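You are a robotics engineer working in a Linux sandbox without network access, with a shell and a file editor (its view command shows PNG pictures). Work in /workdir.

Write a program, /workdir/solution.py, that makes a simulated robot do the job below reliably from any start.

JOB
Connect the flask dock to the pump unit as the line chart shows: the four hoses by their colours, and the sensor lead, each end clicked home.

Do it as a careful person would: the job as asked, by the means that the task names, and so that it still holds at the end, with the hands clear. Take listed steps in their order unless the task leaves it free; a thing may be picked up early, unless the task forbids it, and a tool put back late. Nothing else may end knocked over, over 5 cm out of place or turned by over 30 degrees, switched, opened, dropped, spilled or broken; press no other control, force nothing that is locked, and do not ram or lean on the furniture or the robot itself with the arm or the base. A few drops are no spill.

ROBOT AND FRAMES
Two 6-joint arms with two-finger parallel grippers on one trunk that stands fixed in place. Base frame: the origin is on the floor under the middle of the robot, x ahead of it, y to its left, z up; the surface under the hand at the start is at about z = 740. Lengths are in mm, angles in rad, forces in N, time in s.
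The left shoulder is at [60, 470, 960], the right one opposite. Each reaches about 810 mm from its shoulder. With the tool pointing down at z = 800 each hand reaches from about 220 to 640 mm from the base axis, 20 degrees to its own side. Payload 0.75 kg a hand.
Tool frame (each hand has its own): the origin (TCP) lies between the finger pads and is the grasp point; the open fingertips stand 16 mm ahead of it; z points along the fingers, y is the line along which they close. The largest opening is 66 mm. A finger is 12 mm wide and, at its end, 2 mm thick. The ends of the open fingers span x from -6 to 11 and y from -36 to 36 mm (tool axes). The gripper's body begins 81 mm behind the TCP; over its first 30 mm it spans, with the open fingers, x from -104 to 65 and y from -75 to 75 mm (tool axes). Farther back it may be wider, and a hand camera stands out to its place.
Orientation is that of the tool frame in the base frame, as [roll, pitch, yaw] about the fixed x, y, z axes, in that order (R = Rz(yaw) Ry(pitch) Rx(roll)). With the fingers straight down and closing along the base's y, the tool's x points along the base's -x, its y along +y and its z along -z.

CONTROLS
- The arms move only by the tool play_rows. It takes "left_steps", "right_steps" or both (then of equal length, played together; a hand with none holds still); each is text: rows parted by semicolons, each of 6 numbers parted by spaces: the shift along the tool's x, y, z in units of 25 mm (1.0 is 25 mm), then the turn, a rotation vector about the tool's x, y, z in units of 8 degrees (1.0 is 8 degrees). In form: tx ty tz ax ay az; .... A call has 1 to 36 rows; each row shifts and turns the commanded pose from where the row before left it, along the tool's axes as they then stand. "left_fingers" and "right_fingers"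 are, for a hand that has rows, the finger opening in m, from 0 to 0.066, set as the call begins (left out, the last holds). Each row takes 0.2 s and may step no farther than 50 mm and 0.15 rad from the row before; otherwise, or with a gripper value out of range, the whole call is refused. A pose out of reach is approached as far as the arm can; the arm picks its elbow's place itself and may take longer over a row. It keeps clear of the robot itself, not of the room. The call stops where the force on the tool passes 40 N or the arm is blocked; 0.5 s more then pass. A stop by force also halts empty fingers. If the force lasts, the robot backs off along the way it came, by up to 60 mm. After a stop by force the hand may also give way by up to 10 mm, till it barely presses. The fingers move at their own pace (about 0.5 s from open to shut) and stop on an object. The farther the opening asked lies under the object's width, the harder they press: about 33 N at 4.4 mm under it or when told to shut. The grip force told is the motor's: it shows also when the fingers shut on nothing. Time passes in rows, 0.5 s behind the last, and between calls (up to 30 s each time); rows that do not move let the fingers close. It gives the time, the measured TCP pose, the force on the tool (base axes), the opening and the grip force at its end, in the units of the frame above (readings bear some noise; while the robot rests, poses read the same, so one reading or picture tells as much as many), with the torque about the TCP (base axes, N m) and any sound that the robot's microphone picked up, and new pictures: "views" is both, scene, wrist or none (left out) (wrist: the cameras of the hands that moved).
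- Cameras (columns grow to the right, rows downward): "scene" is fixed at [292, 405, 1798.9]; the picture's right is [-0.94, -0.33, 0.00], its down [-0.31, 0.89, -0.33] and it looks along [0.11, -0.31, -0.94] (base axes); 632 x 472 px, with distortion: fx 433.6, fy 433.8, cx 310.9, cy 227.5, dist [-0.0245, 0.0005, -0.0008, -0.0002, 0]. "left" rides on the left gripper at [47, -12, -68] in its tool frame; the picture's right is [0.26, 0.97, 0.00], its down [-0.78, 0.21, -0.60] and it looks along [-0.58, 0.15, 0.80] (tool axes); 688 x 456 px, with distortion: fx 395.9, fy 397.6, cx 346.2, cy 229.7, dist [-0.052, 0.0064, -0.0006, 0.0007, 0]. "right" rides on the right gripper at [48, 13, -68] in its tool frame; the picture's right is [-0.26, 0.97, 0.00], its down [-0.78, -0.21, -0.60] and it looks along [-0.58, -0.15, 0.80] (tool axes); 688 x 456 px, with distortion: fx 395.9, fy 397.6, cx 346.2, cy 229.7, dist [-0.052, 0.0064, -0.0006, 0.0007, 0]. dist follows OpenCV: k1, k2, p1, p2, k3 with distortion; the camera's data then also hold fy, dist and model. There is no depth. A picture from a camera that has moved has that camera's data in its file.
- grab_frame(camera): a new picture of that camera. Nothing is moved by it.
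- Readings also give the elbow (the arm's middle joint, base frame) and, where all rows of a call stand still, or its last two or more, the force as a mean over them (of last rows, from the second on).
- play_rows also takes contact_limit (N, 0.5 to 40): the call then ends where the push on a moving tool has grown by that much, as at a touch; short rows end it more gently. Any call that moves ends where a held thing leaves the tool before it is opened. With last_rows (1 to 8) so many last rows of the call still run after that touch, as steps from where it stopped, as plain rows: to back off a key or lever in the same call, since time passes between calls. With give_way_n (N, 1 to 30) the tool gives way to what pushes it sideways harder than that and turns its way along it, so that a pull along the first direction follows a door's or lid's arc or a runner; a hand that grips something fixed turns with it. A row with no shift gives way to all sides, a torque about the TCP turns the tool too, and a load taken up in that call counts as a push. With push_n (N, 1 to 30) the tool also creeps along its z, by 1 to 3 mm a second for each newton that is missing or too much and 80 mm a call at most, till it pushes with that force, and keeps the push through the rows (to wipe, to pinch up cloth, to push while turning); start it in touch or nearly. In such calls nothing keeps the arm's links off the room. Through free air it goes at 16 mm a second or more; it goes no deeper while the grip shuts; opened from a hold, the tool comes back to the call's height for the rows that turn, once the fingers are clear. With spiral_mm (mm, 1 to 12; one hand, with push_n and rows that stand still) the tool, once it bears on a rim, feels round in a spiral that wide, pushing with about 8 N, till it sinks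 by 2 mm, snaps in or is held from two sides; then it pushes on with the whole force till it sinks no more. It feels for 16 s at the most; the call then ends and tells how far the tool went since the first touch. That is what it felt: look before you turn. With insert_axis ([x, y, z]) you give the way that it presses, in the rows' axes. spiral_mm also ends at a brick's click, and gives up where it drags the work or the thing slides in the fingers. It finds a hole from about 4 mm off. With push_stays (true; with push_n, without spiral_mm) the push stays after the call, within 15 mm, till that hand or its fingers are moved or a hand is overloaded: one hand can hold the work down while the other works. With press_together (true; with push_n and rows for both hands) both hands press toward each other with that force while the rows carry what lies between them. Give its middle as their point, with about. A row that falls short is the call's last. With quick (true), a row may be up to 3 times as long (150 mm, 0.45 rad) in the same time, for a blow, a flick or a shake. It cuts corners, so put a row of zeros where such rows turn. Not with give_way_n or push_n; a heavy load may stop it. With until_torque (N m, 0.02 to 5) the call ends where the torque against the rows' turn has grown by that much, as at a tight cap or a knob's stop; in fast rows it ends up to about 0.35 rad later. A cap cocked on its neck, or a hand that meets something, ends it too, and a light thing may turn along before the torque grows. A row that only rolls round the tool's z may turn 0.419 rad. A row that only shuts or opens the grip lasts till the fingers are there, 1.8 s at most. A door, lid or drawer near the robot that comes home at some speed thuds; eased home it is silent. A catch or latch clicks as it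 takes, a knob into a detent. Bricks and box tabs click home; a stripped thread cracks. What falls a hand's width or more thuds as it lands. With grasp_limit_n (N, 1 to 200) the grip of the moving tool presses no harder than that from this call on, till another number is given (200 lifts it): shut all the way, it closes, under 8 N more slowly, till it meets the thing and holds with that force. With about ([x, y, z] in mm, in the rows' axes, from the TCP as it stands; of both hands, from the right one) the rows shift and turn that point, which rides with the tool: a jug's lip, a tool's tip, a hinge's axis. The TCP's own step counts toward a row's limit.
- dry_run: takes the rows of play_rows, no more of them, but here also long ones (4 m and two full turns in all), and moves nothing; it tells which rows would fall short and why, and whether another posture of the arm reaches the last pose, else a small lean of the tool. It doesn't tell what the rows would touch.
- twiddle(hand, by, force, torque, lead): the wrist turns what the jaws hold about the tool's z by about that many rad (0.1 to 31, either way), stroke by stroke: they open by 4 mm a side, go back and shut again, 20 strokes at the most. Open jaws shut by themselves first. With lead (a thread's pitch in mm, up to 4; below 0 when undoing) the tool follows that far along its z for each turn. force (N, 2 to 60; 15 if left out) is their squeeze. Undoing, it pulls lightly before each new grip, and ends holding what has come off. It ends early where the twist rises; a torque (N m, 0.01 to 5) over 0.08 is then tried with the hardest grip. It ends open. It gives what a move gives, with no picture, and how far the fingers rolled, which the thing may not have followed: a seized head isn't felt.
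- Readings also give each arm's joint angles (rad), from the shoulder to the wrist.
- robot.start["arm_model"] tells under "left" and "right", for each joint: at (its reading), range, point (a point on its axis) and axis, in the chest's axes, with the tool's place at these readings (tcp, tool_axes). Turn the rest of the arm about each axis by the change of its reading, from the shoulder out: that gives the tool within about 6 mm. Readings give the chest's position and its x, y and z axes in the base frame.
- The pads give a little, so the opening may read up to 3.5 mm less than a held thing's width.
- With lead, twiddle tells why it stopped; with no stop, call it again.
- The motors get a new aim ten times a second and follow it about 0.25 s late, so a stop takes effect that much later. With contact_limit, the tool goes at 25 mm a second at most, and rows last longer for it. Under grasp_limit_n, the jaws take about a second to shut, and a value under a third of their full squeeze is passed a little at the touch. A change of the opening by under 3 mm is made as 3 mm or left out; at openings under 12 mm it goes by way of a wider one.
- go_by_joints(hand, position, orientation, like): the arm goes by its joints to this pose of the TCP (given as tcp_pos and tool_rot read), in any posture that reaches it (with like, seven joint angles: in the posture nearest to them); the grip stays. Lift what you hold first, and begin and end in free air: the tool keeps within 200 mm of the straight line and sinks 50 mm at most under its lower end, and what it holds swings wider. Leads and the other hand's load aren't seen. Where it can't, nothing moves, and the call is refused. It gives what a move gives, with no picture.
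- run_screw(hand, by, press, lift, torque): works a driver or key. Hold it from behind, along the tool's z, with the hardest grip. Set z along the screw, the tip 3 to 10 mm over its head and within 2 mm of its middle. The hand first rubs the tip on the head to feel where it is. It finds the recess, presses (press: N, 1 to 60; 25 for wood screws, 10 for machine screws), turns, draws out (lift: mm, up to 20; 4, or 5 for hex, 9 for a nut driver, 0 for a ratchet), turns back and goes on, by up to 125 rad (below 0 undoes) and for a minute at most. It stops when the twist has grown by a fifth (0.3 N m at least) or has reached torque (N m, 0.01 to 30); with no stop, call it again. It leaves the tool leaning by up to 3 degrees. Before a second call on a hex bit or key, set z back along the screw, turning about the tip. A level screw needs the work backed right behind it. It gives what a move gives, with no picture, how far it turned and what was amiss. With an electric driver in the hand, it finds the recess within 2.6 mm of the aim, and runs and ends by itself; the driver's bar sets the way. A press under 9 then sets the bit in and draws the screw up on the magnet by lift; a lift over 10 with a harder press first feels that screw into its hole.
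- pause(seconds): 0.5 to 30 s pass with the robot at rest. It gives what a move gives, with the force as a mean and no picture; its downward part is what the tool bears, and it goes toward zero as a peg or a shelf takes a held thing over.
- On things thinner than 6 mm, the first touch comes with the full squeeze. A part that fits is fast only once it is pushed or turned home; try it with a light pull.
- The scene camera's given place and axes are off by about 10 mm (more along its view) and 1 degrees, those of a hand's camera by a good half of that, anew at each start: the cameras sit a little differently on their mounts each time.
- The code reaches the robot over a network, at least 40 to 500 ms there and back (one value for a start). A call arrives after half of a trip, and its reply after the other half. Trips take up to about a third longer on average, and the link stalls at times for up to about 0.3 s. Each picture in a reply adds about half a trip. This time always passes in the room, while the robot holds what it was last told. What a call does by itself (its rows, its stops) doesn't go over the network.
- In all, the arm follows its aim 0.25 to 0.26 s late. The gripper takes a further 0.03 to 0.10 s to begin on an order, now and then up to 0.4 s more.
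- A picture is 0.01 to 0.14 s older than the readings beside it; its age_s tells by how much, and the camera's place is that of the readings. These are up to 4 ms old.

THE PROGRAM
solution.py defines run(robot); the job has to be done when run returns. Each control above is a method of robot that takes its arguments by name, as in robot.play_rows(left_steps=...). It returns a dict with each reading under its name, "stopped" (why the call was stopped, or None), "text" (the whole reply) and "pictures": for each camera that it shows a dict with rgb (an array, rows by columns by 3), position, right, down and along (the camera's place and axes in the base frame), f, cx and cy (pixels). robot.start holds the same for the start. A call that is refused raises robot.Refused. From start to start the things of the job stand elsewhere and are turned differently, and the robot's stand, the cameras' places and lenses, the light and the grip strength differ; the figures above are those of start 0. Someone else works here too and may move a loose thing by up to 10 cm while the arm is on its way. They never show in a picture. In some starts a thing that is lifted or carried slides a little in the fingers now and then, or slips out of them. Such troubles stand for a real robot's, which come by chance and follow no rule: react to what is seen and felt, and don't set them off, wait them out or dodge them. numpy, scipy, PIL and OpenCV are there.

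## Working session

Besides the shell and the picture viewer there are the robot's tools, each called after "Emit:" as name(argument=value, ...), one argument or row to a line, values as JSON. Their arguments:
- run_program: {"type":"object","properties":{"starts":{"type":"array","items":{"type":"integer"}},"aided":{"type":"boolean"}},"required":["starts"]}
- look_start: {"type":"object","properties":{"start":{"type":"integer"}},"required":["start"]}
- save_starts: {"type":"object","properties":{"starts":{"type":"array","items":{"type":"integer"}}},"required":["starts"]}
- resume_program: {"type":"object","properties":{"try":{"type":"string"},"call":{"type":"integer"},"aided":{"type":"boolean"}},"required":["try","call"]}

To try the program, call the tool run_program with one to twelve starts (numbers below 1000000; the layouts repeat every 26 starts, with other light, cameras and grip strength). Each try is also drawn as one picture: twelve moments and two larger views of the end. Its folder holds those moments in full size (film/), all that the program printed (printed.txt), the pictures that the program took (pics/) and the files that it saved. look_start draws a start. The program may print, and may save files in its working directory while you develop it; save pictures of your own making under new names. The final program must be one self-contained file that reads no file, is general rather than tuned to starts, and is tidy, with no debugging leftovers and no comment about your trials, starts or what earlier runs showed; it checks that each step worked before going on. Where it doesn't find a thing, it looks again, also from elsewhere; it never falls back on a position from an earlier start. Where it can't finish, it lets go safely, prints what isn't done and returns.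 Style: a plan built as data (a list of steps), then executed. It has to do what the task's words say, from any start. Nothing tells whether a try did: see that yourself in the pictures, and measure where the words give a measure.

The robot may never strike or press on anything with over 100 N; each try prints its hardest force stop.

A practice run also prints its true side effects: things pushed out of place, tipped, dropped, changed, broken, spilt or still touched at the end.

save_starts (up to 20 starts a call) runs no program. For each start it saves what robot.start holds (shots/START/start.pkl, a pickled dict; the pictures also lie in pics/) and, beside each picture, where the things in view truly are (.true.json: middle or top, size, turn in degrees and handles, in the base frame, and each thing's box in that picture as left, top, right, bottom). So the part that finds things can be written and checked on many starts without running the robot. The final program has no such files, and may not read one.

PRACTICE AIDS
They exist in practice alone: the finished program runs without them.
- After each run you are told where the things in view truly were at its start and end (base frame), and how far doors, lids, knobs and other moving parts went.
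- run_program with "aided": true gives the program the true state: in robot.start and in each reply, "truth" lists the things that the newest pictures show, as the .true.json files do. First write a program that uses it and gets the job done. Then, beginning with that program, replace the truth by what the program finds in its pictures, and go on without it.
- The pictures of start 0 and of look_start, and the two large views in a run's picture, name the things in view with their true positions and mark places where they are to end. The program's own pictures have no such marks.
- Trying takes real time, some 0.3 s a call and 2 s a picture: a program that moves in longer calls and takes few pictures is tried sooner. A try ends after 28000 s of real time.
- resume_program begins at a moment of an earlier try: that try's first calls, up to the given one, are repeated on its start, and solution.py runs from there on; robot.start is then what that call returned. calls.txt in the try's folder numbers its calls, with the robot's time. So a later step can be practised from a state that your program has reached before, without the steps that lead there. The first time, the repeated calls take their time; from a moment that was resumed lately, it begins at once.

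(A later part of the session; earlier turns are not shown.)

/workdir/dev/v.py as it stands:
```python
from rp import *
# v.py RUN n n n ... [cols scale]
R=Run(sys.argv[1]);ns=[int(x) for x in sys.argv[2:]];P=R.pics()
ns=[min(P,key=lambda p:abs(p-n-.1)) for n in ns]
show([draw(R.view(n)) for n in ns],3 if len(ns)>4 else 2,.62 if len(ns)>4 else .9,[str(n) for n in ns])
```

Emit:
run_program(
  starts=[113,138,120,122,123,124,125,126,127,128,129,130],
  aided=true,
)

```text
start 113: the program ran to its end; ended at 789 s after 445 calls; force stops 0; side effects: none; picture: runs/032_start113/film.png
truly, at the start (base frame, mm): red hose middle [471.0, 36.0, 743.0]; hose coupling middle [443.0, 331.0, 748.0], turned 4.0 degrees; hose coupling middle [492.0, -260.0, 748.0], turned 0.0 degrees; green hose middle [302.0, 247.0, 743.0]; hose coupling middle [281.0, 544.0, 748.0], turned -174.0 degrees; hose coupling middle [324.0, -49.0, 748.0], turned -8.0 degrees; blue hose middle [422.0, 166.0, 743.0]; hose coupling middle [384.0, 460.0, 748.0], turned -170.0 degrees; hose coupling middle [407.0, -128.0, 751.0], turned 8.0 degrees; yellow hose middle [332.0, 93.0, 743.0]; hose coupling middle [328.0, 390.0, 748.0], turned -176.0 degrees; hose coupling middle [336.0, -204.0, 748.0], turned -1.0 degrees; sensor lead middle [412.0, -4.0, 744.0]; sensor plug middle [414.0, -232.0, 747.0], turned -174.0 degrees
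truly, at the end (base frame, mm): red hose middle [354.0, 180.0, 759.0]; hose coupling middle [499.0, 305.0, 785.0], turned -88.0 degrees; green hose middle [351.0, 87.0, 762.0]; blue hose middle [390.0, 148.0, 760.0]; hose coupling middle [499.0, 360.0, 785.0], turned -90.0 degrees; yellow hose middle [372.0, 66.0, 763.0]; hose coupling middle [499.0, 250.0, 785.0], turned -88.0 degrees; sensor lead middle [423.0, -7.0, 765.0]

start 138: the program ran to its end; ended at 817 s after 435 calls; force stops 0; side effects: none; picture: runs/032_start138/film.png
truly, at the start (base frame, mm): red hose middle [408.0, -77.0, 745.0]; hose coupling middle [472.0, 202.0, 749.0], turned -112.0 degrees; hose coupling middle [418.0, -371.0, 748.0], turned 0.0 degrees; green hose middle [225.0, 9.0, 743.0]; hose coupling middle [218.0, 306.0, 748.0], turned -176.0 degrees; blue hose middle [452.0, -72.0, 743.0]; hose coupling middle [385.0, 218.0, 748.0], turned -165.0 degrees; hose coupling middle [486.0, -365.0, 748.0], turned -4.0 degrees; yellow hose middle [343.0, 21.0, 743.0]; hose coupling middle [285.0, 313.0, 748.0], turned -163.0 degrees; hose coupling middle [400.0, -270.0, 748.0], turned -169.0 degrees; sensor lead middle [477.0, -66.0, 745.0]; sensor plug middle [480.0, -295.0, 747.0], turned -174.0 degrees; line chart middle [765.0, 38.0, 918.0], turned -93.0 degrees
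truly, at the end (base frame, mm): red hose middle [362.0, 90.0, 761.0]; hose coupling middle [499.0, 255.0, 785.0], turned -88.0 degrees; hose coupling middle [499.0, -5.0, 785.0], turned -90.0 degrees; green hose middle [352.0, 29.0, 761.0]; hose coupling middle [499.0, 145.0, 785.0], turned -87.0 degrees; hose coupling middle [499.0, -60.0, 785.0], turned -91.0 degrees; blue hose middle [390.0, 97.0, 759.0]; hose coupling middle [499.0, 310.0, 785.0], turned -47.0 degrees; hose coupling middle [499.0, -115.0, 785.0], turned 91.0 degrees; yellow hose middle [376.0, 26.0, 760.0]; hose coupling middle [499.0, 200.0, 785.0], turned -90.0 degrees; hose coupling middle [499.0, -170.0, 785.0], turned 90.0 degrees; sensor lead middle [462.0, -59.0, 764.0]

start 120: the program ran to its end; ended at 777 s after 412 calls; force stops 0; side effects: none; picture: runs/032_start120/film.png
truly, at the start (base frame, mm): red hose middle [375.0, -89.0, 745.0]; hose coupling middle [360.0, 205.0, 750.0], turned -67.0 degrees; hose coupling middle [333.0, -381.0, 750.0], turned -122.0 degrees; green hose middle [278.0, 132.0, 747.0]; hose coupling middle [283.0, 427.0, 749.0], turned -171.0 degrees; hose coupling middle [317.0, -161.0, 749.0], turned 2.0 degrees; blue hose middle [448.0, 49.0, 743.0]; hose coupling middle [473.0, 341.0, 748.0], turned -175.0 degrees; hose coupling middle [386.0, -241.0, 748.0], turned -18.0 degrees; yellow hose middle [294.0, 60.0, 745.0]; hose coupling middle [341.0, 353.0, 750.0], turned -115.0 degrees; hose coupling middle [228.0, -229.0, 750.0], turned -94.0 degrees; sensor lead middle [466.0, -158.0, 744.0]; sensor plug middle [431.0, -394.0, 747.0], turned -5.0 degrees
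truly, at the end (base frame, mm): red hose middle [357.0, 66.0, 764.0]; hose coupling middle [499.0, 205.0, 785.0], turned -162.0 degrees; hose coupling middle [499.0, -55.0, 785.0], turned 87.0 degrees; green hose middle [366.0, 22.0, 770.0]; hose coupling middle [499.0, 95.0, 785.0], turned -91.0 degrees; hose coupling middle [498.0, -110.0, 785.0], turned -89.0 degrees; blue hose middle [389.0, 49.0, 760.0]; hose coupling middle [499.0, 260.0, 785.0], turned 77.0 degrees; hose coupling middle [499.0, -165.0, 785.0], turned -93.0 degrees; yellow hose middle [373.0, -29.0, 768.0]; hose coupling middle [499.0, 150.0, 785.0], turned 92.0 degrees; hose coupling middle [499.0, -220.0, 785.0], turned 85.0 degrees; sensor lead middle [430.0, -132.0, 753.0]; sensor plug middle [496.0, -278.0, 785.0], turned 94.0 degrees

start 122: the program ran to its end; ended at 804 s after 381 calls; force stops 0; side effects: none; picture: runs/032_start122/film.png
truly, at the start (base frame, mm): red hose middle [341.0, -39.0, 743.0]; hose coupling middle [362.0, 258.0, 748.0], turned -5.0 degrees; hose coupling middle [319.0, -335.0, 748.0], turned -7.0 degrees; green hose middle [236.0, 42.0, 743.0]; hose coupling middle [238.0, 339.0, 748.0], turned -178.0 degrees; hose coupling middle [235.0, -255.0, 748.0], turned -12.0 degrees; blue hose middle [379.0, 121.0, 743.0]; hose coupling middle [374.0, 418.0, 748.0], turned -178.0 degrees; hose coupling middle [383.0, -176.0, 748.0], turned -169.0 degrees; yellow hose middle [300.0, 86.0, 743.0]; hose coupling middle [299.0, 384.0, 748.0], turned -177.0 degrees; hose coupling middle [302.0, -211.0, 748.0], turned -1.0 degrees; sensor lead middle [457.0, -100.0, 743.0]; sensor plug middle [426.0, -335.0, 747.0], turned 176.0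 degrees
truly, at the end (base frame, mm): red hose middle [355.0, 131.0, 759.0]; hose coupling middle [499.0, 255.0, 785.0], turned -76.0 degrees; hose coupling middle [499.0, -5.0, 785.0], turned -93.0 degrees; green hose middle [351.0, 41.0, 761.0]; hose coupling middle [499.0, 145.0, 785.0], turned -89.0 degrees; hose coupling middle [499.0, -60.0, 785.0], turned -91.0 degrees; blue hose middle [389.0, 97.0, 760.0]; hose coupling middle [499.0, 310.0, 785.0], turned -87.0 degrees; hose coupling middle [499.0, -115.0, 785.0], turned 125.0 degrees; yellow hose middle [372.0, 18.0, 762.0]; hose coupling middle [499.0, 200.0, 785.0], turned -85.0 degrees; hose coupling middle [499.0, -170.0, 785.0], turned 99.0 degrees; sensor lead middle [429.0, -78.0, 752.0]; sensor plug middle [496.0, -228.0, 785.0], turned -93.0 degrees

start 123: the program ran to its end; ended at 877 s after 509 calls; force stops 0; side effects: none; picture: runs/032_start123/film.png
truly, at the start (base frame, mm): red hose middle [327.0, 8.0, 743.0]; hose coupling middle [344.0, 305.0, 748.0], turned -4.0 degrees; hose coupling middle [310.0, -288.0, 748.0], turned -7.0 degrees; green hose middle [259.0, 16.0, 743.0]; hose coupling middle [268.0, 313.0, 748.0], turned -179.0 degrees; hose coupling middle [250.0, -281.0, 748.0], turned -16.0 degrees; blue hose middle [439.0, 212.0, 745.0]; hose coupling middle [393.0, 505.0, 749.0], turned 2.0 degrees; hose coupling middle [477.0, -83.0, 748.0], turned -173.0 degrees; yellow hose middle [377.0, 239.0, 745.0]; hose coupling middle [450.0, 526.0, 748.0], turned 168.0 degrees; hose coupling middle [271.0, -36.0, 749.0], turned -97.0 degrees; sensor lead middle [456.0, -38.0, 745.0]; sensor plug middle [444.0, -274.0, 747.0], turned 174.0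 degrees; line chart middle [752.0, 26.0, 918.0], turned -89.0 degrees
truly, at the end (base frame, mm): red hose middle [354.0, 182.0, 760.0]; hose coupling middle [499.0, 305.0, 785.0], turned -87.0 degrees; hose coupling middle [499.0, 45.0, 785.0], turned -93.0 degrees; green hose middle [351.0, 96.0, 761.0]; hose coupling middle [499.0, 195.0, 785.0], turned -77.0 degrees; hose coupling middle [499.0, -10.0, 785.0], turned -91.0 degrees; blue hose middle [391.0, 148.0, 758.0]; hose coupling middle [499.0, 360.0, 785.0], turned 89.0 degrees; hose coupling middle [499.0, -64.0, 785.0], turned 90.0 degrees; yellow hose middle [373.0, 65.0, 760.0]; hose coupling middle [499.0, 250.0, 785.0], turned 78.0 degrees; hose coupling middle [499.0, -120.0, 785.0], turned 91.0 degrees; sensor lead middle [422.0, -15.0, 760.0]; sensor plug middle [496.0, -178.0, 785.0], turned -91.0 degrees
red to HOUSE: the end has slid in the fingers

start 124: the program ran to its end; ended at 731 s after 403 calls; force stops 0; side effects: none; picture: runs/032_start124/film.png
truly, at the start (base frame, mm): red hose middle [308.0, -75.0, 745.0]; hose coupling middle [379.0, 213.0, 748.0], turned -18.0 degrees; hose coupling middle [254.0, -368.0, 748.0], turned 175.0 degrees; green hose middle [220.0, 96.0, 743.0]; hose coupling middle [217.0, 393.0, 748.0], turned -177.0 degrees; hose coupling middle [222.0, -201.0, 748.0], turned -12.0 degrees; blue hose middle [392.0, 108.0, 743.0]; hose coupling middle [374.0, 404.0, 748.0], turned -175.0 degrees; hose coupling middle [408.0, -189.0, 748.0], turned -3.0 degrees; yellow hose middle [331.0, 153.0, 743.0]; hose coupling middle [338.0, 448.0, 748.0], turned 178.0 degrees; hose coupling middle [344.0, -143.0, 748.0], turned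 1.0 degrees; sensor lead middle [451.0, -60.0, 743.0]; sensor plug middle [430.0, -286.0, 747.0], turned -176.0 degrees
truly, at the end (base frame, mm): red hose middle [354.0, 128.0, 759.0]; hose coupling middle [499.0, 255.0, 785.0], turned -88.0 degrees; hose coupling middle [499.0, -5.0, 785.0], turned -91.0 degrees; green hose middle [351.0, 33.0, 762.0]; hose coupling middle [499.0, 145.0, 785.0], turned -89.0 degrees; hose coupling middle [499.0, -60.0, 785.0], turned -108.0 degrees; blue hose middle [389.0, 98.0, 760.0]; hose coupling middle [499.0, 310.0, 785.0], turned -75.0 degrees; hose coupling middle [499.0, -115.0, 785.0], turned -92.0 degrees; yellow hose middle [372.0, 20.0, 763.0]; hose coupling middle [499.0, 200.0, 785.0], turned -58.0 degrees; hose coupling middle [499.0, -170.0, 785.0], turned -91.0 degrees; sensor lead middle [436.0, -57.0, 752.0]; sensor plug middle [496.0, -228.0, 785.0], turned 87.0 degrees

start 125: the program ran to its end; ended at 1697 s after 850 calls; force stops 7, the hardest at 67 N; side effects: none; picture: runs/032_start125/film.png
truly, at the start (base frame, mm): red hose middle [400.0, 213.0, 743.0]; hose coupling middle [375.0, 509.0, 748.0], turned 4.0 degrees; hose coupling middle [425.0, -83.0, 748.0], turned 2.0 degrees; green hose middle [330.0, 30.0, 743.0]; hose coupling middle [322.0, 327.0, 748.0], turned -176.0 degrees; hose coupling middle [338.0, -267.0, 748.0], turned -11.0 degrees; blue hose middle [476.0, 70.0, 743.0]; hose coupling middle [451.0, 366.0, 748.0], turned -174.0 degrees; hose coupling middle [502.0, -226.0, 748.0], turned -167.0 degrees; yellow hose middle [257.0, 52.0, 743.0]; hose coupling middle [222.0, 347.0, 748.0], turned -170.0 degrees; hose coupling middle [292.0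, -243.0, 748.0], turned 5.0 degrees; sensor lead middle [473.0, -56.0, 746.0]; sensor plug middle [456.0, -294.0, 747.0], turned 13.0 degrees
truly, at the end (base frame, mm): red hose middle [357.0, 155.0, 760.0]; hose coupling middle [499.0, 305.0, 785.0], turned -86.0 degrees; green hose middle [352.0, 85.0, 761.0]; hose coupling middle [499.0, -10.0, 785.0], turned -91.0 degrees; blue hose middle [407.0, 128.0, 761.0]; hose coupling middle [498.0, 360.0, 785.0], turned 71.0 degrees; hose coupling middle [499.0, -65.0, 785.0], turned 93.0 degrees; yellow hose middle [373.0, 77.0, 763.0]; hose coupling middle [499.0, 250.0, 785.0], turned -86.0 degrees; hose coupling middle [496.0, -120.0, 785.0], turned -92.0 degrees; sensor lead middle [425.0, 0.0, 759.0]; sensor plug middle [496.0, -178.0, 785.0], turned -93.0 degrees; line chart middle [759.0, 78.0, 918.0], turned -92.0 degrees
black to SENSOR: the left hand stopped in row 10 (left hand): the force on the tool passed its limit at 40 N (the readings are from after the stop); the commanded pose is now the measured one
black to SENSOR: the end does not lie where it was seen
black to SENSOR: the end does not lie where it was seen
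black to SENSOR: the left hand stopped in row 6 (left hand): the force on the tool passed its limit at 67 N (the readings are from after the stop); the commanded pose is now the measured one
black to SENSOR: the right hand stopped in row 7 (right hand): the force on the tool passed its limit at 40 N (the readings are from after the stop); the commanded pose is now the measured one
black to SENSOR: the end does not lie where it was seen
black to SENSOR: the right hand stopped in row 5 (right hand): the force on the tool passed its limit at 63 N (the readings are from after the stop); the commanded pose is now the measured one
black to SENSOR: the right hand stopped in row 5 (right hand): the force on the tool passed its limit at 53 N (the readings are from after the stop); the commanded pose is now the measured one
yellow to TAP 4: the end does not sit home
CUT OFF

start 126: the program ran to its end; ended at 971 s after 460 calls; force stops 0; side effects: none; picture: runs/032_start126/film.png
truly, at the start (base frame, mm): red hose middle [333.0, 25.0, 743.0]; hose coupling middle [360.0, 321.0, 748.0], turned -6.0 degrees; hose coupling middle [306.0, -271.0, 748.0], turned -8.0 degrees; green hose middle [253.0, 141.0, 743.0]; hose coupling middle [259.0, 438.0, 748.0], turned -179.0 degrees; hose coupling middle [248.0, -156.0, 748.0], turned -13.0 degrees; blue hose middle [477.0, 56.0, 743.0]; hose coupling middle [463.0, 353.0, 748.0], turned -176.0 degrees; hose coupling middle [491.0, -241.0, 748.0], turned -168.0 degrees; yellow hose middle [410.0, 90.0, 743.0]; hose coupling middle [413.0, 387.0, 748.0], turned -177.0 degrees; hose coupling middle [409.0, -207.0, 748.0], turned -2.0 degrees; sensor lead middle [464.0, -50.0, 745.0]; sensor plug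 middle [447.0, -286.0, 747.0], turned 177.0 degrees; line chart middle [760.0, 73.0, 918.0], turned -86.0 degrees
truly, at the end (base frame, mm): red hose middle [363.0, 137.0, 761.0]; hose coupling middle [499.0, 305.0, 785.0], turned -74.0 degrees; hose coupling middle [499.0, 45.0, 785.0], turned -91.0 degrees; green hose middle [352.0, 112.0, 762.0]; hose coupling middle [499.0, 195.0, 785.0], turned -90.0 degrees; hose coupling middle [499.0, -10.0, 785.0], turned -91.0 degrees; blue hose middle [387.0, 151.0, 762.0]; hose coupling middle [499.0, 360.0, 785.0], turned 78.0 degrees; hose coupling middle [499.0, -65.0, 785.0], turned 90.0 degrees; yellow hose middle [377.0, 75.0, 761.0]; hose coupling middle [499.0, 250.0, 785.0], turned -91.0 degrees; hose coupling middle [499.0, -120.0, 785.0], turned 118.0 degrees; sensor lead middle [424.0, -23.0, 763.0]; sensor plug middle [496.0, -178.0, 785.0], turned 91.0 degrees
yellow to VALLEY: the left hand stopped in row 6 (left hand): the held thing left the tool; the commanded pose is now the measured one

start 127: the program ran to its end; ended at 788 s after 460 calls; force stops 0; side effects: none; picture: runs/032_start127/film.png
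truly, at the start (base frame, mm): red hose middle [491.0, 76.0, 745.0]; hose coupling middle [475.0, 372.0, 749.0], turned -22.0 degrees; hose coupling middle [491.0, -221.0, 748.0], turned -179.0 degrees; green hose middle [323.0, -24.0, 743.0]; hose coupling middle [275.0, 268.0, 748.0], turned -1.0 degrees; hose coupling middle [358.0, -317.0, 748.0], turned -4.0 degrees; blue hose middle [447.0, 94.0, 743.0]; hose coupling middle [512.0, 384.0, 748.0], turned 166.0 degrees; hose coupling middle [395.0, -198.0, 748.0], turned -13.0 degrees; yellow hose middle [356.0, 63.0, 745.0]; hose coupling middle [381.0, 347.0, 748.0], turned 15.0 degrees; hose coupling middle [227.0, -200.0, 748.0], turned 148.0 degrees; sensor lead middle [463.0, -109.0, 745.0]; sensor plug middle [423.0, -344.0, 747.0], turned -8.0 degrees
truly, at the end (base frame, mm): red hose middle [366.0, 89.0, 762.0]; hose coupling middle [499.0, 255.0, 785.0], turned -89.0 degrees; hose coupling middle [499.0, -5.0, 785.0], turned -90.0 degrees; green hose middle [352.0, 34.0, 759.0]; hose coupling middle [499.0, -60.0, 785.0], turned -92.0 degrees; blue hose middle [396.0, 92.0, 763.0]; hose coupling middle [499.0, 310.0, 785.0], turned 92.0 degrees; hose coupling middle [499.0, -115.0, 785.0], turned 87.0 degrees; yellow hose middle [374.0, 25.0, 763.0]; hose coupling middle [499.0, 200.0, 785.0], turned -89.0 degrees; hose coupling middle [499.0, -170.0, 785.0], turned -92.0 degrees; sensor lead middle [425.0, -59.0, 767.0]; sensor plug middle [496.0, -228.0, 785.0], turned 92.0 degrees
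blue to FILTER: the left hand stopped in row 3 (left hand): the held thing left the tool; the commanded pose is now the measured one

start 128: the program ran to its end; ended at 790 s after 400 calls; force stops 0; side effects: none; picture: runs/032_start128/film.png
truly, at the start (base frame, mm): red hose middle [261.0, -93.0, 743.0]; hose coupling middle [272.0, 204.0, 748.0], turned -3.0 degrees; hose coupling middle [250.0, -390.0, 748.0], turned -5.0 degrees; green hose middle [292.0, 111.0, 743.0]; hose coupling middle [306.0, 408.0, 748.0], turned 180.0 degrees; hose coupling middle [278.0, -186.0, 748.0], turned -17.0 degrees; blue hose middle [444.0, 45.0, 743.0]; hose coupling middle [480.0, 340.0, 748.0], turned 174.0 degrees; hose coupling middle [408.0, -250.0, 748.0], turned -174.0 degrees; yellow hose middle [334.0, -63.0, 743.0]; hose coupling middle [329.0, 234.0, 748.0], turned -176.0 degrees; hose coupling middle [340.0, -360.0, 748.0], turned 0.0 degrees; sensor lead middle [482.0, -143.0, 743.0]; sensor plug middle [487.0, -379.0, 747.0], turned 178.0 degrees
truly, at the end (base frame, mm): red hose middle [360.0, 43.0, 761.0]; hose coupling middle [499.0, 205.0, 785.0], turned -86.0 degrees; hose coupling middle [499.0, -55.0, 785.0], turned -90.0 degrees; green hose middle [351.0, -18.0, 762.0]; hose coupling middle [499.0, 95.0, 785.0], turned -89.0 degrees; hose coupling middle [499.0, -110.0, 785.0], turned -116.0 degrees; blue hose middle [390.0, 48.0, 760.0]; hose coupling middle [499.0, 260.0, 785.0], turned -44.0 degrees; hose coupling middle [499.0, -165.0, 785.0], turned -93.0 degrees; yellow hose middle [378.0, -17.0, 761.0]; hose coupling middle [499.0, 150.0, 785.0], turned -59.0 degrees; hose coupling middle [499.0,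 -220.0, 785.0], turned -91.0 degrees; sensor lead middle [430.0, -124.0, 753.0]; sensor plug middle [496.0, -278.0, 786.0], turned -35.0 degrees

start 129: the program ran to its end; ended at 946 s after 538 calls; force stops 0; side effects: none; picture: runs/032_start129/film.png
truly, at the start (base frame, mm): red hose middle [518.0, 52.0, 743.0]; hose coupling middle [492.0, 348.0, 748.0], turned 4.0 degrees; hose coupling middle [543.0, -244.0, 748.0], turned 2.0 degrees; green hose middle [288.0, 85.0, 743.0]; hose coupling middle [309.0, 382.0, 748.0], turned 178.0 degrees; blue hose middle [372.0, 14.0, 745.0]; hose coupling middle [440.0, 301.0, 748.0], turned -21.0 degrees; hose coupling middle [354.0, -281.0, 748.0], turned -178.0 degrees; yellow hose middle [393.0, 71.0, 743.0]; hose coupling middle [367.0, 367.0, 748.0], turned -167.0 degrees; hose coupling middle [419.0, -225.0, 748.0], turned 2.0 degrees; sensor lead middle [501.0, -33.0, 744.0]; sensor plug middle [504.0, -268.0, 747.0], turned -174.0 degrees
truly, at the end (base frame, mm): red hose middle [421.0, 135.0, 760.0]; hose coupling middle [549.0, 305.0, 785.0], turned -89.0 degrees; hose coupling middle [549.0, 44.0, 785.0], turned -88.0 degrees; green hose middle [401.0, 107.0, 760.0]; hose coupling middle [549.0, 195.0, 785.0], turned 87.0 degrees; hose coupling middle [549.0, -10.0, 785.0], turned -91.0 degrees; blue hose middle [440.0, 148.0, 760.0]; hose coupling middle [549.0, 360.0, 785.0], turned -87.0 degrees; hose coupling middle [549.0, -65.0, 785.0], turned -91.0 degrees; yellow hose middle [439.0, 41.0, 762.0]; hose coupling middle [549.0, 250.0, 785.0], turned -45.0 degrees; hose coupling middle [549.0, -120.0, 785.0], turned 121.0 degrees; sensor lead middle [471.0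, -5.0, 761.0]; sensor plug middle [546.0, -178.0, 785.0], turned -91.0 degrees
red to TAP 1: the end has slid in the fingers
red to TAP 1: the left hand stopped in row 3 (left hand): the held thing left the tool; the commanded pose is now the measured one

start 130: the program ran to its end; ended at 735 s after 420 calls; force stops 1, the hardest at 40 N; side effects: none; picture: runs/032_start130/film.png
truly, at the start (base frame, mm): red hose middle [445.0, -16.0, 745.0]; hose coupling middle [548.0, 263.0, 748.0], turned 162.0 degrees; hose coupling middle [358.0, -299.0, 748.0], turned -13.0 degrees; green hose middle [344.0, 193.0, 745.0]; hose coupling middle [382.0, 486.0, 748.0], turned -9.0 degrees; hose coupling middle [261.0, -89.0, 749.0], turned -164.0 degrees; blue hose middle [463.0, 14.0, 743.0]; hose coupling middle [472.0, 311.0, 748.0], turned 179.0 degrees; hose coupling middle [450.0, -283.0, 748.0], turned -178.0 degrees; yellow hose middle [305.0, 0.0, 743.0]; hose coupling middle [273.0, 293.0, 748.0], turned -170.0 degrees; hose coupling middle [340.0, -292.0, 748.0], turned -1.0 degrees; sensor lead middle [504.0, -68.0, 743.0]; sensor plug middle [503.0, -301.0, 747.0], turned -174.0 degrees
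truly, at the end (base frame, mm): red hose middle [405.0, 131.0, 760.0]; hose coupling middle [549.0, 255.0, 785.0], turned 89.0 degrees; hose coupling middle [549.0, -5.0, 785.0], turned -108.0 degrees; green hose middle [401.0, 38.0, 760.0]; hose coupling middle [549.0, 145.0, 785.0], turned -89.0 degrees; hose coupling middle [549.0, -60.0, 785.0], turned -94.0 degrees; blue hose middle [440.0, 97.0, 760.0]; hose coupling middle [549.0, 310.0, 785.0], turned -77.0 degrees; hose coupling middle [549.0, -115.0, 785.0], turned -96.0 degrees; yellow hose middle [421.0, 18.0, 767.0]; hose coupling middle [549.0, 200.0, 785.0], turned -89.0 degrees; hose coupling middle [549.0, -170.0, 785.0], turned -91.0 degrees; sensor lead middle [481.0, -60.0, 753.0]; sensor plug middle [546.0, -228.0, 785.0], turned -52.0 degrees
```

```bash
cd /workdir; ./st 032_start125; ./st 032_start113; ls -la runs/032_start125/log.pkl
```

```text
blue TAP3 @52 r roll 0 lean -156 [ 496 -219 747] -85 NOROLL lay at [ 400 -204 748] -75
blue FILTER @73 l roll -7 lean -148 [445 361 749] 101 NOROLL lay at [399 376 748] 90
blue FILTER @91 l roll 0 lean 24 [397 386 747] 97 p12 p18 ! p23 p20
yellow VALLEY @128 l roll 21 lean 24 [213 345 748] 96 NOROLL lay at [291 363 748] 60
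yellow VALLEY @148 l roll 0 lean 24 [289 365 748] 67 p12 p18 ! p23 p20
red TAP1 @183 l roll 7 lean 24 [424 -81 749] -80 p12 ! p18 p20
black SENSOR @247 TROUBLE the left hand stopped in row 10 (left hand): the force on the tool 
black SENSOR @315 r roll 28 lean -156 [504 -84 751 ] -102 TROUBLE the end does not lie where it was seen
black SENSOR @360 r roll 28 lean -156 [504 -83 751] -101 TROUBLE the end does not lie where it was seen
black SENSOR @370 TROUBLE the left hand stopped in row 6 (left hand): the force on the tool p
red HOUSE @403 l roll 0 lean 24 [391 512 747] 71 p12 p18 ! p23 p20
green HIGHLAND @432 l roll 7 lean 24 [272 323 746] 91 p12 p18 ! p23 p20
blue TAP3 @496 r roll 0 lean 24 [ 402 -160 746 ] -76 S p12 p18 ! p23 p20
green TAP2 @528 r roll 0 lean 24 [ 331 -252 744] -73 S S S S p28 S p12 p18 ! p23 p20
yellow TAP4 @580 r roll -21 lean 24 [ 226 -202 746] -91 NOROLL lay at [ 292 -187 748] -60
yellow TAP4 @603 r roll 0 lean 24 [ 281 -193 746] -74 p12 p18 ! p23 p20
black SENSOR @633 r roll 21 lean 32 [ 481 -114 745] -39 TROUBLE the right hand stopped in row 7 (right hand): the force on the tool
black SENSOR @653 r roll 14 lean 168 [466 -94 749] -40 TROUBLE the end does not lie where it was seen
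black SENSOR @662
black SENSOR @690 r roll 21 lean 24 [ 480 -111 746 ] -45 NOROLL lay at [ 400 -176 747] -45 TROUBLE the right hand stopped in row 5 (right hand): the force on the tool
black SENSOR @712 r roll 7 lean 32 [ 460 -113 747] -40 NOROLL lay at [ 400 -209 747 ] -45 TROUBLE the right hand stopped in row 5 (right hand): the force on the tool
black SENSOR @735
black SENSOR @765 r roll 35 lean 156 [ 456 -129 744] -53 NOROLL lay at [ 400 -214 747 ] -75
black SENSOR @783 r roll 0 lean 24 [ 395 -184 745] -83 S p12 ! p18 p20 I0.91 I0.99 TROUBLE the end does not sit home I0.94 I0.97 I0.97 I0.94 I1.00 I1.00 I1.00
yellow TAP4 @844 I1.00 [ 489 -119 784] -0
red HOUSE @53 l roll -14 lean 12 [442 333 747] 95 NOROLL lay at [369 317 748] 75
red HOUSE @75 l roll 0 lean 24 [363 328 747] 98 p12 p18 ! p23 p20
red TAP1 @108 r roll 28 lean 168 [ 495 -191 744] -74 NOROLL lay at [ 382 -197 748] -75
red TAP1 @126 r roll 0 lean 24 [ 384 -199 745] -80 NOROLL lay at [ 370 -245 748] -75
red TAP1 @147 r roll 0 lean 24 [ 367 -203 745] -93 p12 p18 ! p23 p20
black SENSOR @178 r roll 0 lean 24 [ 372 -126 745] -59 lay at [ 395 -203 747 ] -60
green TAP2 @197 r roll 0 lean 24 [306 -36 746] -71 p12 p18 ! p23 p20
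green HIGHLAND @231 l roll 0 lean 24 [262 465 745] 89 p12 p18 ! p23 p20
blue TAP3 @261 r roll 0 lean 24 [ 412 -129 745] -91 S p12 p18 ! p23 p20
blue FILTER @298 l roll 0 lean 24 [392 439 746 ] 79 p12 p18 ! p23 p20
yellow TAP4 @327 r roll 0 lean 24 [ 356 -177 746] -62 p12 p18 ! p23 p20
yellow VALLEY @357 l roll 0 lean 24 [277 357 747] 82 p12 p18 ! p23 p20
black SENSOR @388 r roll 0 lean 24 [ 397 -201 744] -71 S p12 ! p18 p20 I0.98 I0.99 I1.00 I0.98 I0.97 I0.94 I1.00 I0.95 I0.97
-rw-r--r-- 1 agent agent 24335577 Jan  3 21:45 runs/032_start125/log.pkl
```

```bash
cd /workdir && for c in 247 315 370; do ./sc 032_start125 $c | grep -v look_from | head -22; done; grep -nE "PIC" runs/032_start125/out.txt | awk -F: '{print $2}' | awk '$1>180&&$1<400{printf "%s%s:%s ",$1,$3,substr($4,1,4)}'
```

```text
 checkpoint 247
256 park/press l t503 [ 307.8 399.2 1046.9] F [-4 1 -2] op 65.3 
264 park/press r t517 [ 302.3 -395. 1051.2] F [ 2 1 -2] op 65.6 
265 tug/press l t523 [352.2 218.8 823.9] F [ 1 -2 2] op 45.4 
 tug left [354. 265.4 747. ] 80 roll 0 seen [-0.2 -0. 0. ]
267 tug/set_fingers l t525 [352. 219.5 823.2] F [ 0 -1 1] op 22.4 
268 settle/press l t527 [358.1 255.8 781.6] F [ 0 -1 2] op 22.4 
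269 reach_down/press l t529 [358.2 256.9 757. ] F [-3 4 3] op 22.4 
270 reach_down/press l t531 [358.2 256.9 756.9] F [-2 2 4] op 22.4 
271 reach_down/press l t534 [358.7 256.8 756.8] F [-8 7 12] op 23.0 
272 tug/set_fingers l t535 [358.9 256.2 756.8] F [-6 6 12] op 5.1 
273 tug/press l t538 [399.7 201.2 771.6] F [1 7 0] op 5.1 the force on the tool passed its limit at 40 N (the readings are fr
TROUBLE the left hand the force on the tool passed its limit at 40 N (the readings are from after the stop)
274 withdraw/set_fingers l t540 [395.1 195.8 770.8] F [-1 0 0] op 25.0 
275 withdraw/press l t541 [387.9 178.1 789. ] F [ 0 1 -4] op 25.0 
276 withdraw/press l t543 [371. 185.3 847.7] F [ 5 -4 -2] op 25.0 
277 withdraw/reset_aim l t544 [370.2 186.1 844.8] F [-2 2 1] op 25.0 
278 park/press l t549 [ 307. 399. 1045.3] F [ 0 0 -3] op 65.9 
281 park/press r t557 [ 302.7 -395.2 1046.9] F [5 2 1] op 65.6 
284 park/press l t565 [ 307.2 399.4 1044.4] F [ 5 -2 1] op 65.9 
287 park/press r t571 [ 302.2 -395. 1050. ] F [6 2 2] op 65.6 
290 park/press l t576 [ 308.4 399.5 1045.7] F [ 5 -1 2] op 65.9 
 checkpoint 315
 grasp right roll 28 at [ 3.4 0. 17.5] lean -156.0 yaw -0.0 corner -6.6 0.9
317 park/press l t631 [ 308.5 399.4 1046.5] F [-4 2 -2] op 65.9 
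318 pick/press r t636 [ 454.2 -110.3 821.9] F [-1 -1 2] op 22.1 
 hover [504.4 -84. 751. ] -102 pitch 1 support 0.26 TRUE [501, -83, 747] tilt 90
TROUBLE the end does not lie where it was seen
320 withdraw/set_fingers r t638 [ 454.4 -110.5 821.8] F [0 0 0] op 25.0 
321 withdraw/press r t639 [ 443.8 -117.3 843.2] F [ 4 4 -3] op 25.0 
322 withdraw/press r t641 [ 427.9 -125.9 904.5] F [ 4 4 -2] op 25.0 
323 withdraw/reset_aim r t642 [ 425.8 -126.7 901.2] F [-2 -2 1] op 25.0 
326 park/press r t652 [ 302.3 -397.2 1050.2] F [5 2 2] op 65.9 
329 park/press l t660 [ 309.8 399.4 1048.2] F [ 6 -2 2] op 65.9 
332 park/press r t666 [ 302.1 -393.5 1050.5] F [5 1 1] op 65.9 
335 park/press l t671 [ 309.5 397.7 1046.6] F [ 5 -2 1] op 65.9 
338 park/press r t675 [ 302.6 -393.3 1050.8] F [ 0 0 -4] op 65.9 
343 park/press l t683 [ 307.3 401.1 1046.8] F [-5 0 -2] op 65.9 
346 park/press r t692 [ 302.6 -395.1 1054.3] F [4 2 1] op 65.9 
349 park/press l t700 [ 308. 401.8 1046.4] F [ 5 -2 1] op 65.9 
352 park/press r t705 [ 300.5 -395.3 1051. ] F [ 0 0 -4] op 65.9 
355 park/press l t711 [ 308. 399.8 1046.1] F [ 0 0 -3] op 65.9 
358 park/press r t718 [ 303.2 -396.6 1050.8] F [-4 -1 -4] op 65.9 
STEP black pump SENSOR
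 checkpoint 370
371 park/press r t747 [ 299.9 -392.5 1051.4] F [5 1 1] op 65.9 
380 park/press l t765 [ 308.9 402.8 1047.1] F [-5 1 -2] op 65.9 
388 park/press r t779 [ 301.7 -395.1 1051.9] F [ 0 0 -3] op 65.9 
389 tug/press l t784 [371.2 38.9 828.4] F [ 0 -2 3] op 44.8 
 tug left [408. 46.6 747. ] 0 roll 0 seen [18. 3.3 0. ]
391 tug/set_fingers l t786 [371.1 38.8 827.9] F [ 1 -2 2] op 21.8 
392 settle/press l t788 [406.7 42.8 784.8] F [-4 4 2] op 21.8 
393 reach_down/press l t790 [407. 43.2 759.8] F [-4 4 2] op 21.8 
394 reach_down/press l t792 [407. 42.8 759.4] F [0 1 4] op 22.1 
395 reach_down/press l t795 [407. 42.5 759.3] F [0 2 7] op 22.4 
396 tug/set_fingers l t796 [406.8 43. 759.3] F [-1 5 8] op 2.2 
397 tug/press l t799 [416.4 71.7 798.6] F [ 7 -6 -8] op 2.6 the force on the tool passed its limit at 67 N (the readings are 
TROUBLE the left hand the force on the tool passed its limit at 67 N (the readings are from after the stop)
398 withdraw/set_fingers l t801 [415.6 71.6 796.3] F [-2 2 1] op 25.3 
399 withdraw/press l t802 [401.8 74.1 808.7] F [ 5 -7 -4] op 25.6 
400 withdraw/press l t804 [388.8 86. 864. ] F [ 3 -5 -2] op 25.3 
401 withdraw/reset_aim l t805 [388.4 86.1 861.8] F [0 0 2] op 25.3 
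STEP red dock HOUSE
183r:look 187l:sigh 190l:pick 192l:pick 200l:look 202l:alig 204l:alig 214r:look 216r:look 218r:look 220r:look 222r:look 225l:look 227l:look 229l:look 231l:look 234r:look 236r:look 239l:look 242r:look 245l:look 247l:look 249l:look 251l:look 253l:look 255l:look 258r:look 260r:look 262r:look 266l:tug/ 280r:look 283l:look 286r:look 289l:look 292r:look 295l:look 297l:look 300r:look 303l:look 306r:look 309l:look 312r:look 315l:look 319r:pick 325r:look 328l:look 331r:look 334l:look 337r:look 340l:look 342l:look 345r:look 348l:look 351r:look 354l:look 357r:look 360l:look 364r:pick 370r:look 373l:look 375l:look 377l:look 379l:look 382r:look 384r:look 386r:look 390l:tug/ 
```

```bash
cd /workdir && python3 dev/v.py 032_start125 183 200 214 249 251 266 319 390 403
```

```text
(no output)
```

View /workdir/view/m.png

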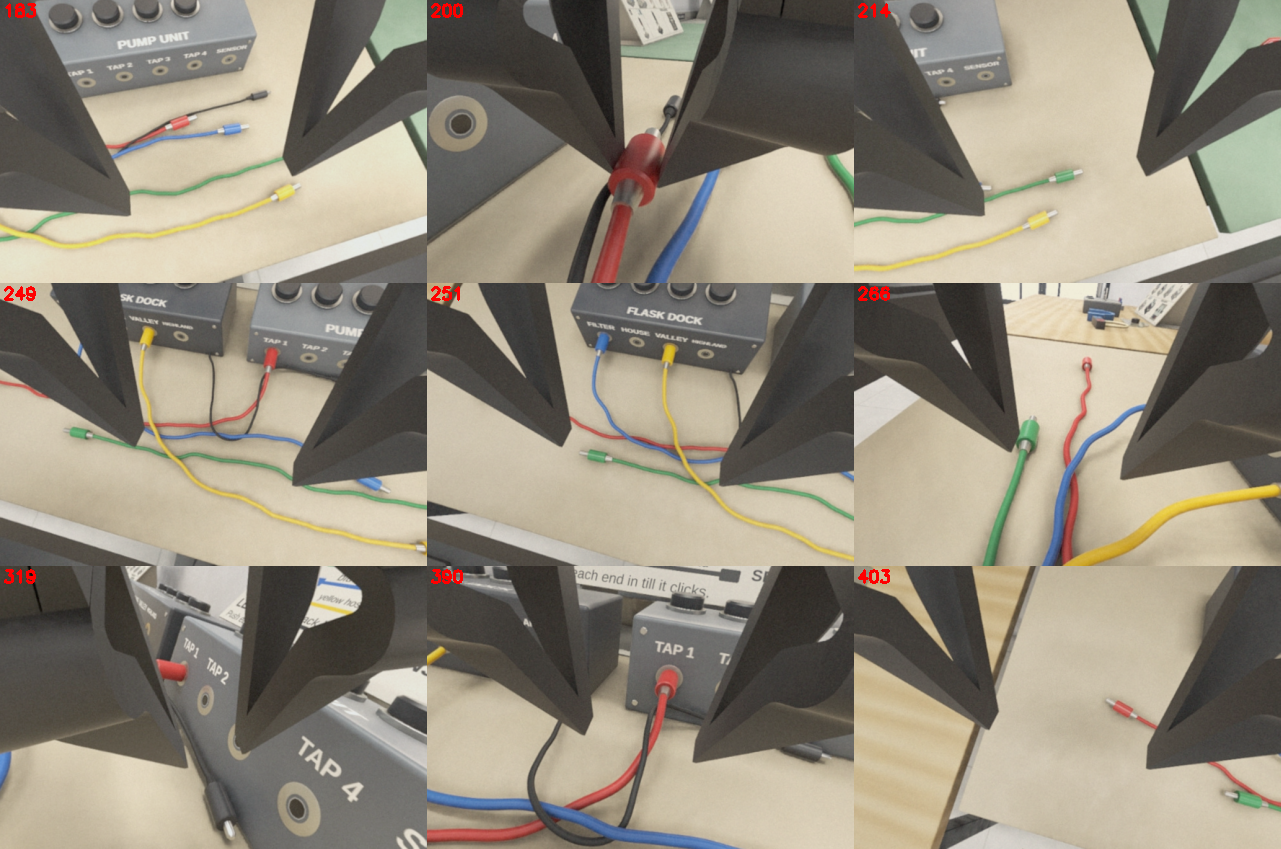

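```bash
cd /workdir && for c in 633 662 690 712 735 765; do ./sc 032_start125 $c | grep -vE "look_from|park|withdraw|settle" | head -16; done; python3 dev/v.py 032_start125 633 638 690 712 735 765 783 792 820
```

```text
 checkpoint 633
 grasp right roll 21 at [ 3.8 0. 16.5] lean 32.0 yaw 0.0 corner 7.3 1.2
635 pick/press r t1278 [ 422.7 -103.8 815.6] F [1 1 2] op 22.1 
 hover [ 481.3 -114.2 745.6] -39 pitch -0 support 0.98 TRUE [484, -112, 747] tilt 90
 hover [ 482.4 -114.5 745.3] -39 pitch -0 support 1.00 TRUE [484, -112, 747] tilt 90
646 reach_down/press r t1299 [ 473.7 -117.3 767. ] F [-28 3 22] op 22.7 
647 reach_down/press r t1302 [ 470.2 -110.3 769.8] F [-9 -1 11] op 22.4 the force on the tool passed its limit at 40 N (the r
TROUBLE the right hand the force on the tool passed its limit at 40 N (the readings are from after the stop)
STEP black pump SENSOR
 checkpoint 662
680 tug/press r t1370 [398.3 -94.9 820.1] F [0 0 1] op 45.4 
 tug right [450. -83.3 747. ] 140 roll -28 seen [ 5.4 -0.3 0. ]
682 tug/set_fingers r t1372 [397.5 -94.4 819.3] F [1 0 2] op 21.4 
684 reach_down/press r t1377 [448.3 -94.5 765. ] F [-6 -6 6] op 21.4 
685 tug/set_fingers r t1378 [447.9 -93.1 762.5] F [-3 -5 2] op 0.0 
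686 tug/press r t1381 [386.3 44.5 773.4] F [-3 -8 3] op 0.0 
687 tug/set_fingers r t1383 [385.9 46.3 773.3] F [-1 -3 3] op 21.8 
688 tug/press r t1385 [383.6 47. 849.9] F [ 0 -1 -3] op 22.1 
STEP black pump SENSOR
 checkpoint 690
 grasp right roll 21 at [ 3.1 0. 16.6] lean 24.0 yaw 0.0 corner 6.6 0.0
692 pick/press r t1394 [ 431.8 -104. 820.3] F [0 1 2] op 21.8 
 hover [ 480.7 -111.3 746. ] -45 pitch -0 support 1.00 TRUE [484, -110, 747] tilt 90
 hover [ 481.6 -111.6 745.2] -46 pitch 0 support 0.97 TRUE [484, -110, 747] tilt 90
700 reach_down/press r t1409 [ 478.1 -119.3 760.1] F [-3 -2 3] op 22.1 
701 reach_down/press r t1411 [ 479. -119. 759.7] F [-6 -5 6] op 22.1 
702 pick/set_fingers r t1413 [ 479.5 -116. 760.6] F [-4 -2 6] op 12.5 
703 press r t1414 [ 465.7 -123.1 779.7] F [ 4 8 -6] op 12.2 
 grip at [ 4.5 0.1 18.4] lean 24.6 yaw 0.5 corner 7.2 2.3 support 0.58
 insertion roll None
 lay at [ 400. -176. 747.] -45
706 carry/press r t1417 [ 443.8 -132.3 801.1] F [ 10 5 -11] op 12.5 the force on the tool passed its limit at 63 N (the readi
TROUBLE the right hand the force on the tool passed its limit at 63 N (the readings are from after the stop)
STEP black pump SENSOR
 checkpoint 712
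 grasp right roll 7 at [ 2.8 0. 14.8] lean 32.0 yaw 0.0 corner 7.3 -0.7
714 sight/press r t1433 [ 439.8 -180.8 808.3] F [-4 -3 2] op 65.3 
716 sight/press r t1435 [ 399.4 -178.5 869.9] F [ 3 4 -3] op 65.3 
 socket [ 507. -177.9 784.7] [ 0.3 -1.7 0.5] hits 133/141
717 pick/press r t1439 [416.7 -89.8 814.6] F [1 1 2] op 21.8 
 hover [ 460.8 -113.2 747.2] -40 pitch -1 support 0.67 TRUE [465, -112, 747] tilt 90
 hover [ 461.9 -113.9 746.4] -40 pitch -1 support 0.75 TRUE [465, -112, 747] tilt 90
722 reach_down/press r t1447 [ 458.1 -117.2 757.5] F [-3 -6 2] op 21.8 
723 reach_down/press r t1449 [ 459.1 -117. 756.2] F [-5 -7 3] op 21.8 
724 reach_down/press r t1451 [ 459.4 -116.7 756.1] F [-6 -4 5] op 21.8 
725 pick/set_fingers r t1453 [ 459.8 -116.3 756.1] F [-3 -3 4] op 12.5 
726 press r t1454 [ 457.4 -122.1 781. ] F [ 5 6 -6] op 12.5 
 grip at [ 2.7 -0. 16. ] lean 31.1 yaw 0.1 corner 6.6 0.2 support 0.53
 insertion roll None
 lay at [ 400. -209.5 747. ] -45
 checkpoint 735
753 tug/press r t1507 [406.7 -83.6 832. ] F [1 0 2] op 45.1 
 tug right [392. -39.3 747. ] 120 roll -14 seen [29.5 -0.9 0. ]
755 tug/set_fingers r t1509 [406.8 -83.4 831.5] F [2 1 1] op 22.1 
757 reach_down/press r t1513 [403.7 -45.4 768.8] F [-6 -3 3] op 21.8 
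758 reach_down/press r t1515 [404.4 -44.2 768.2] F [-2 -3 3] op 22.1 
759 reach_down/press r t1518 [404.6 -44.7 766.8] F [1 0 3] op 21.8 
760 tug/set_fingers r t1519 [403.7 -44.8 765.6] F [-1 -2 10] op 0.0 
761 tug/press r t1522 [365.6 100.3 777.9] F [-5 -8 2] op 0.0 
762 tug/set_fingers r t1524 [365.5 100.4 777.2] F [-4 -8 2] op 22.1 
763 tug/press r t1526 [363.2 100.6 856.9] F [-1 -1 -3] op 22.1 
STEP black pump SENSOR
 checkpoint 765
 grasp right roll 35 at [-1.5 0. 17.7] lean 156.0 yaw -0.0 corner -0.7 -2.1
767 pick/press r t1540 [ 399.9 -138.4 816.2] F [0 1 2] op 22.1 
 hover [ 456.8 -129. 744.1] -53 pitch -1 support 0.93 TRUE [461, -129, 747] tilt 90
 hover [ 457.4 -128.6 744.3] -53 pitch -1 support 0.74 TRUE [461, -129, 747] tilt 90
772 reach_down/press r t1547 [ 450. -139.2 757.5] F [-5 -5 5] op 21.8 
773 reach_down/press r t1550 [ 451.1 -138.3 757.5] F [-10 -10 9] op 21.8 
774 pick/set_fingers r t1551 [ 451.9 -137.8 756.6] F [-4 -3 4] op 12.2 
775 press r t1552 [ 435.9 -149.6 777.6] F [ 4 4 -3] op 12.2 
 grip at [-1.9 -0. 19.3] lean 156.7 yaw -0.3 corner -1.0 -0.4 support 0.69
 insertion roll None
 lay at [ 400. -214.7 747. ] -75
778 carry/press r t1557 [ 388.5 -218.9 767.6] F [-2 -2 2] op 12.2 
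779 lay/press r t1559 [ 390.4 -217.6 760.7] F [-3 -2 2] op 12.2 
780 lay/set_fingers r t1560 [ 391.7 -218.6 760.6] F [ 0 -1 1] op 22.1 
781 lay/press r t1562 [ 352. -229.2 812.8] F [ 2 4 -4] op 22.1 
```

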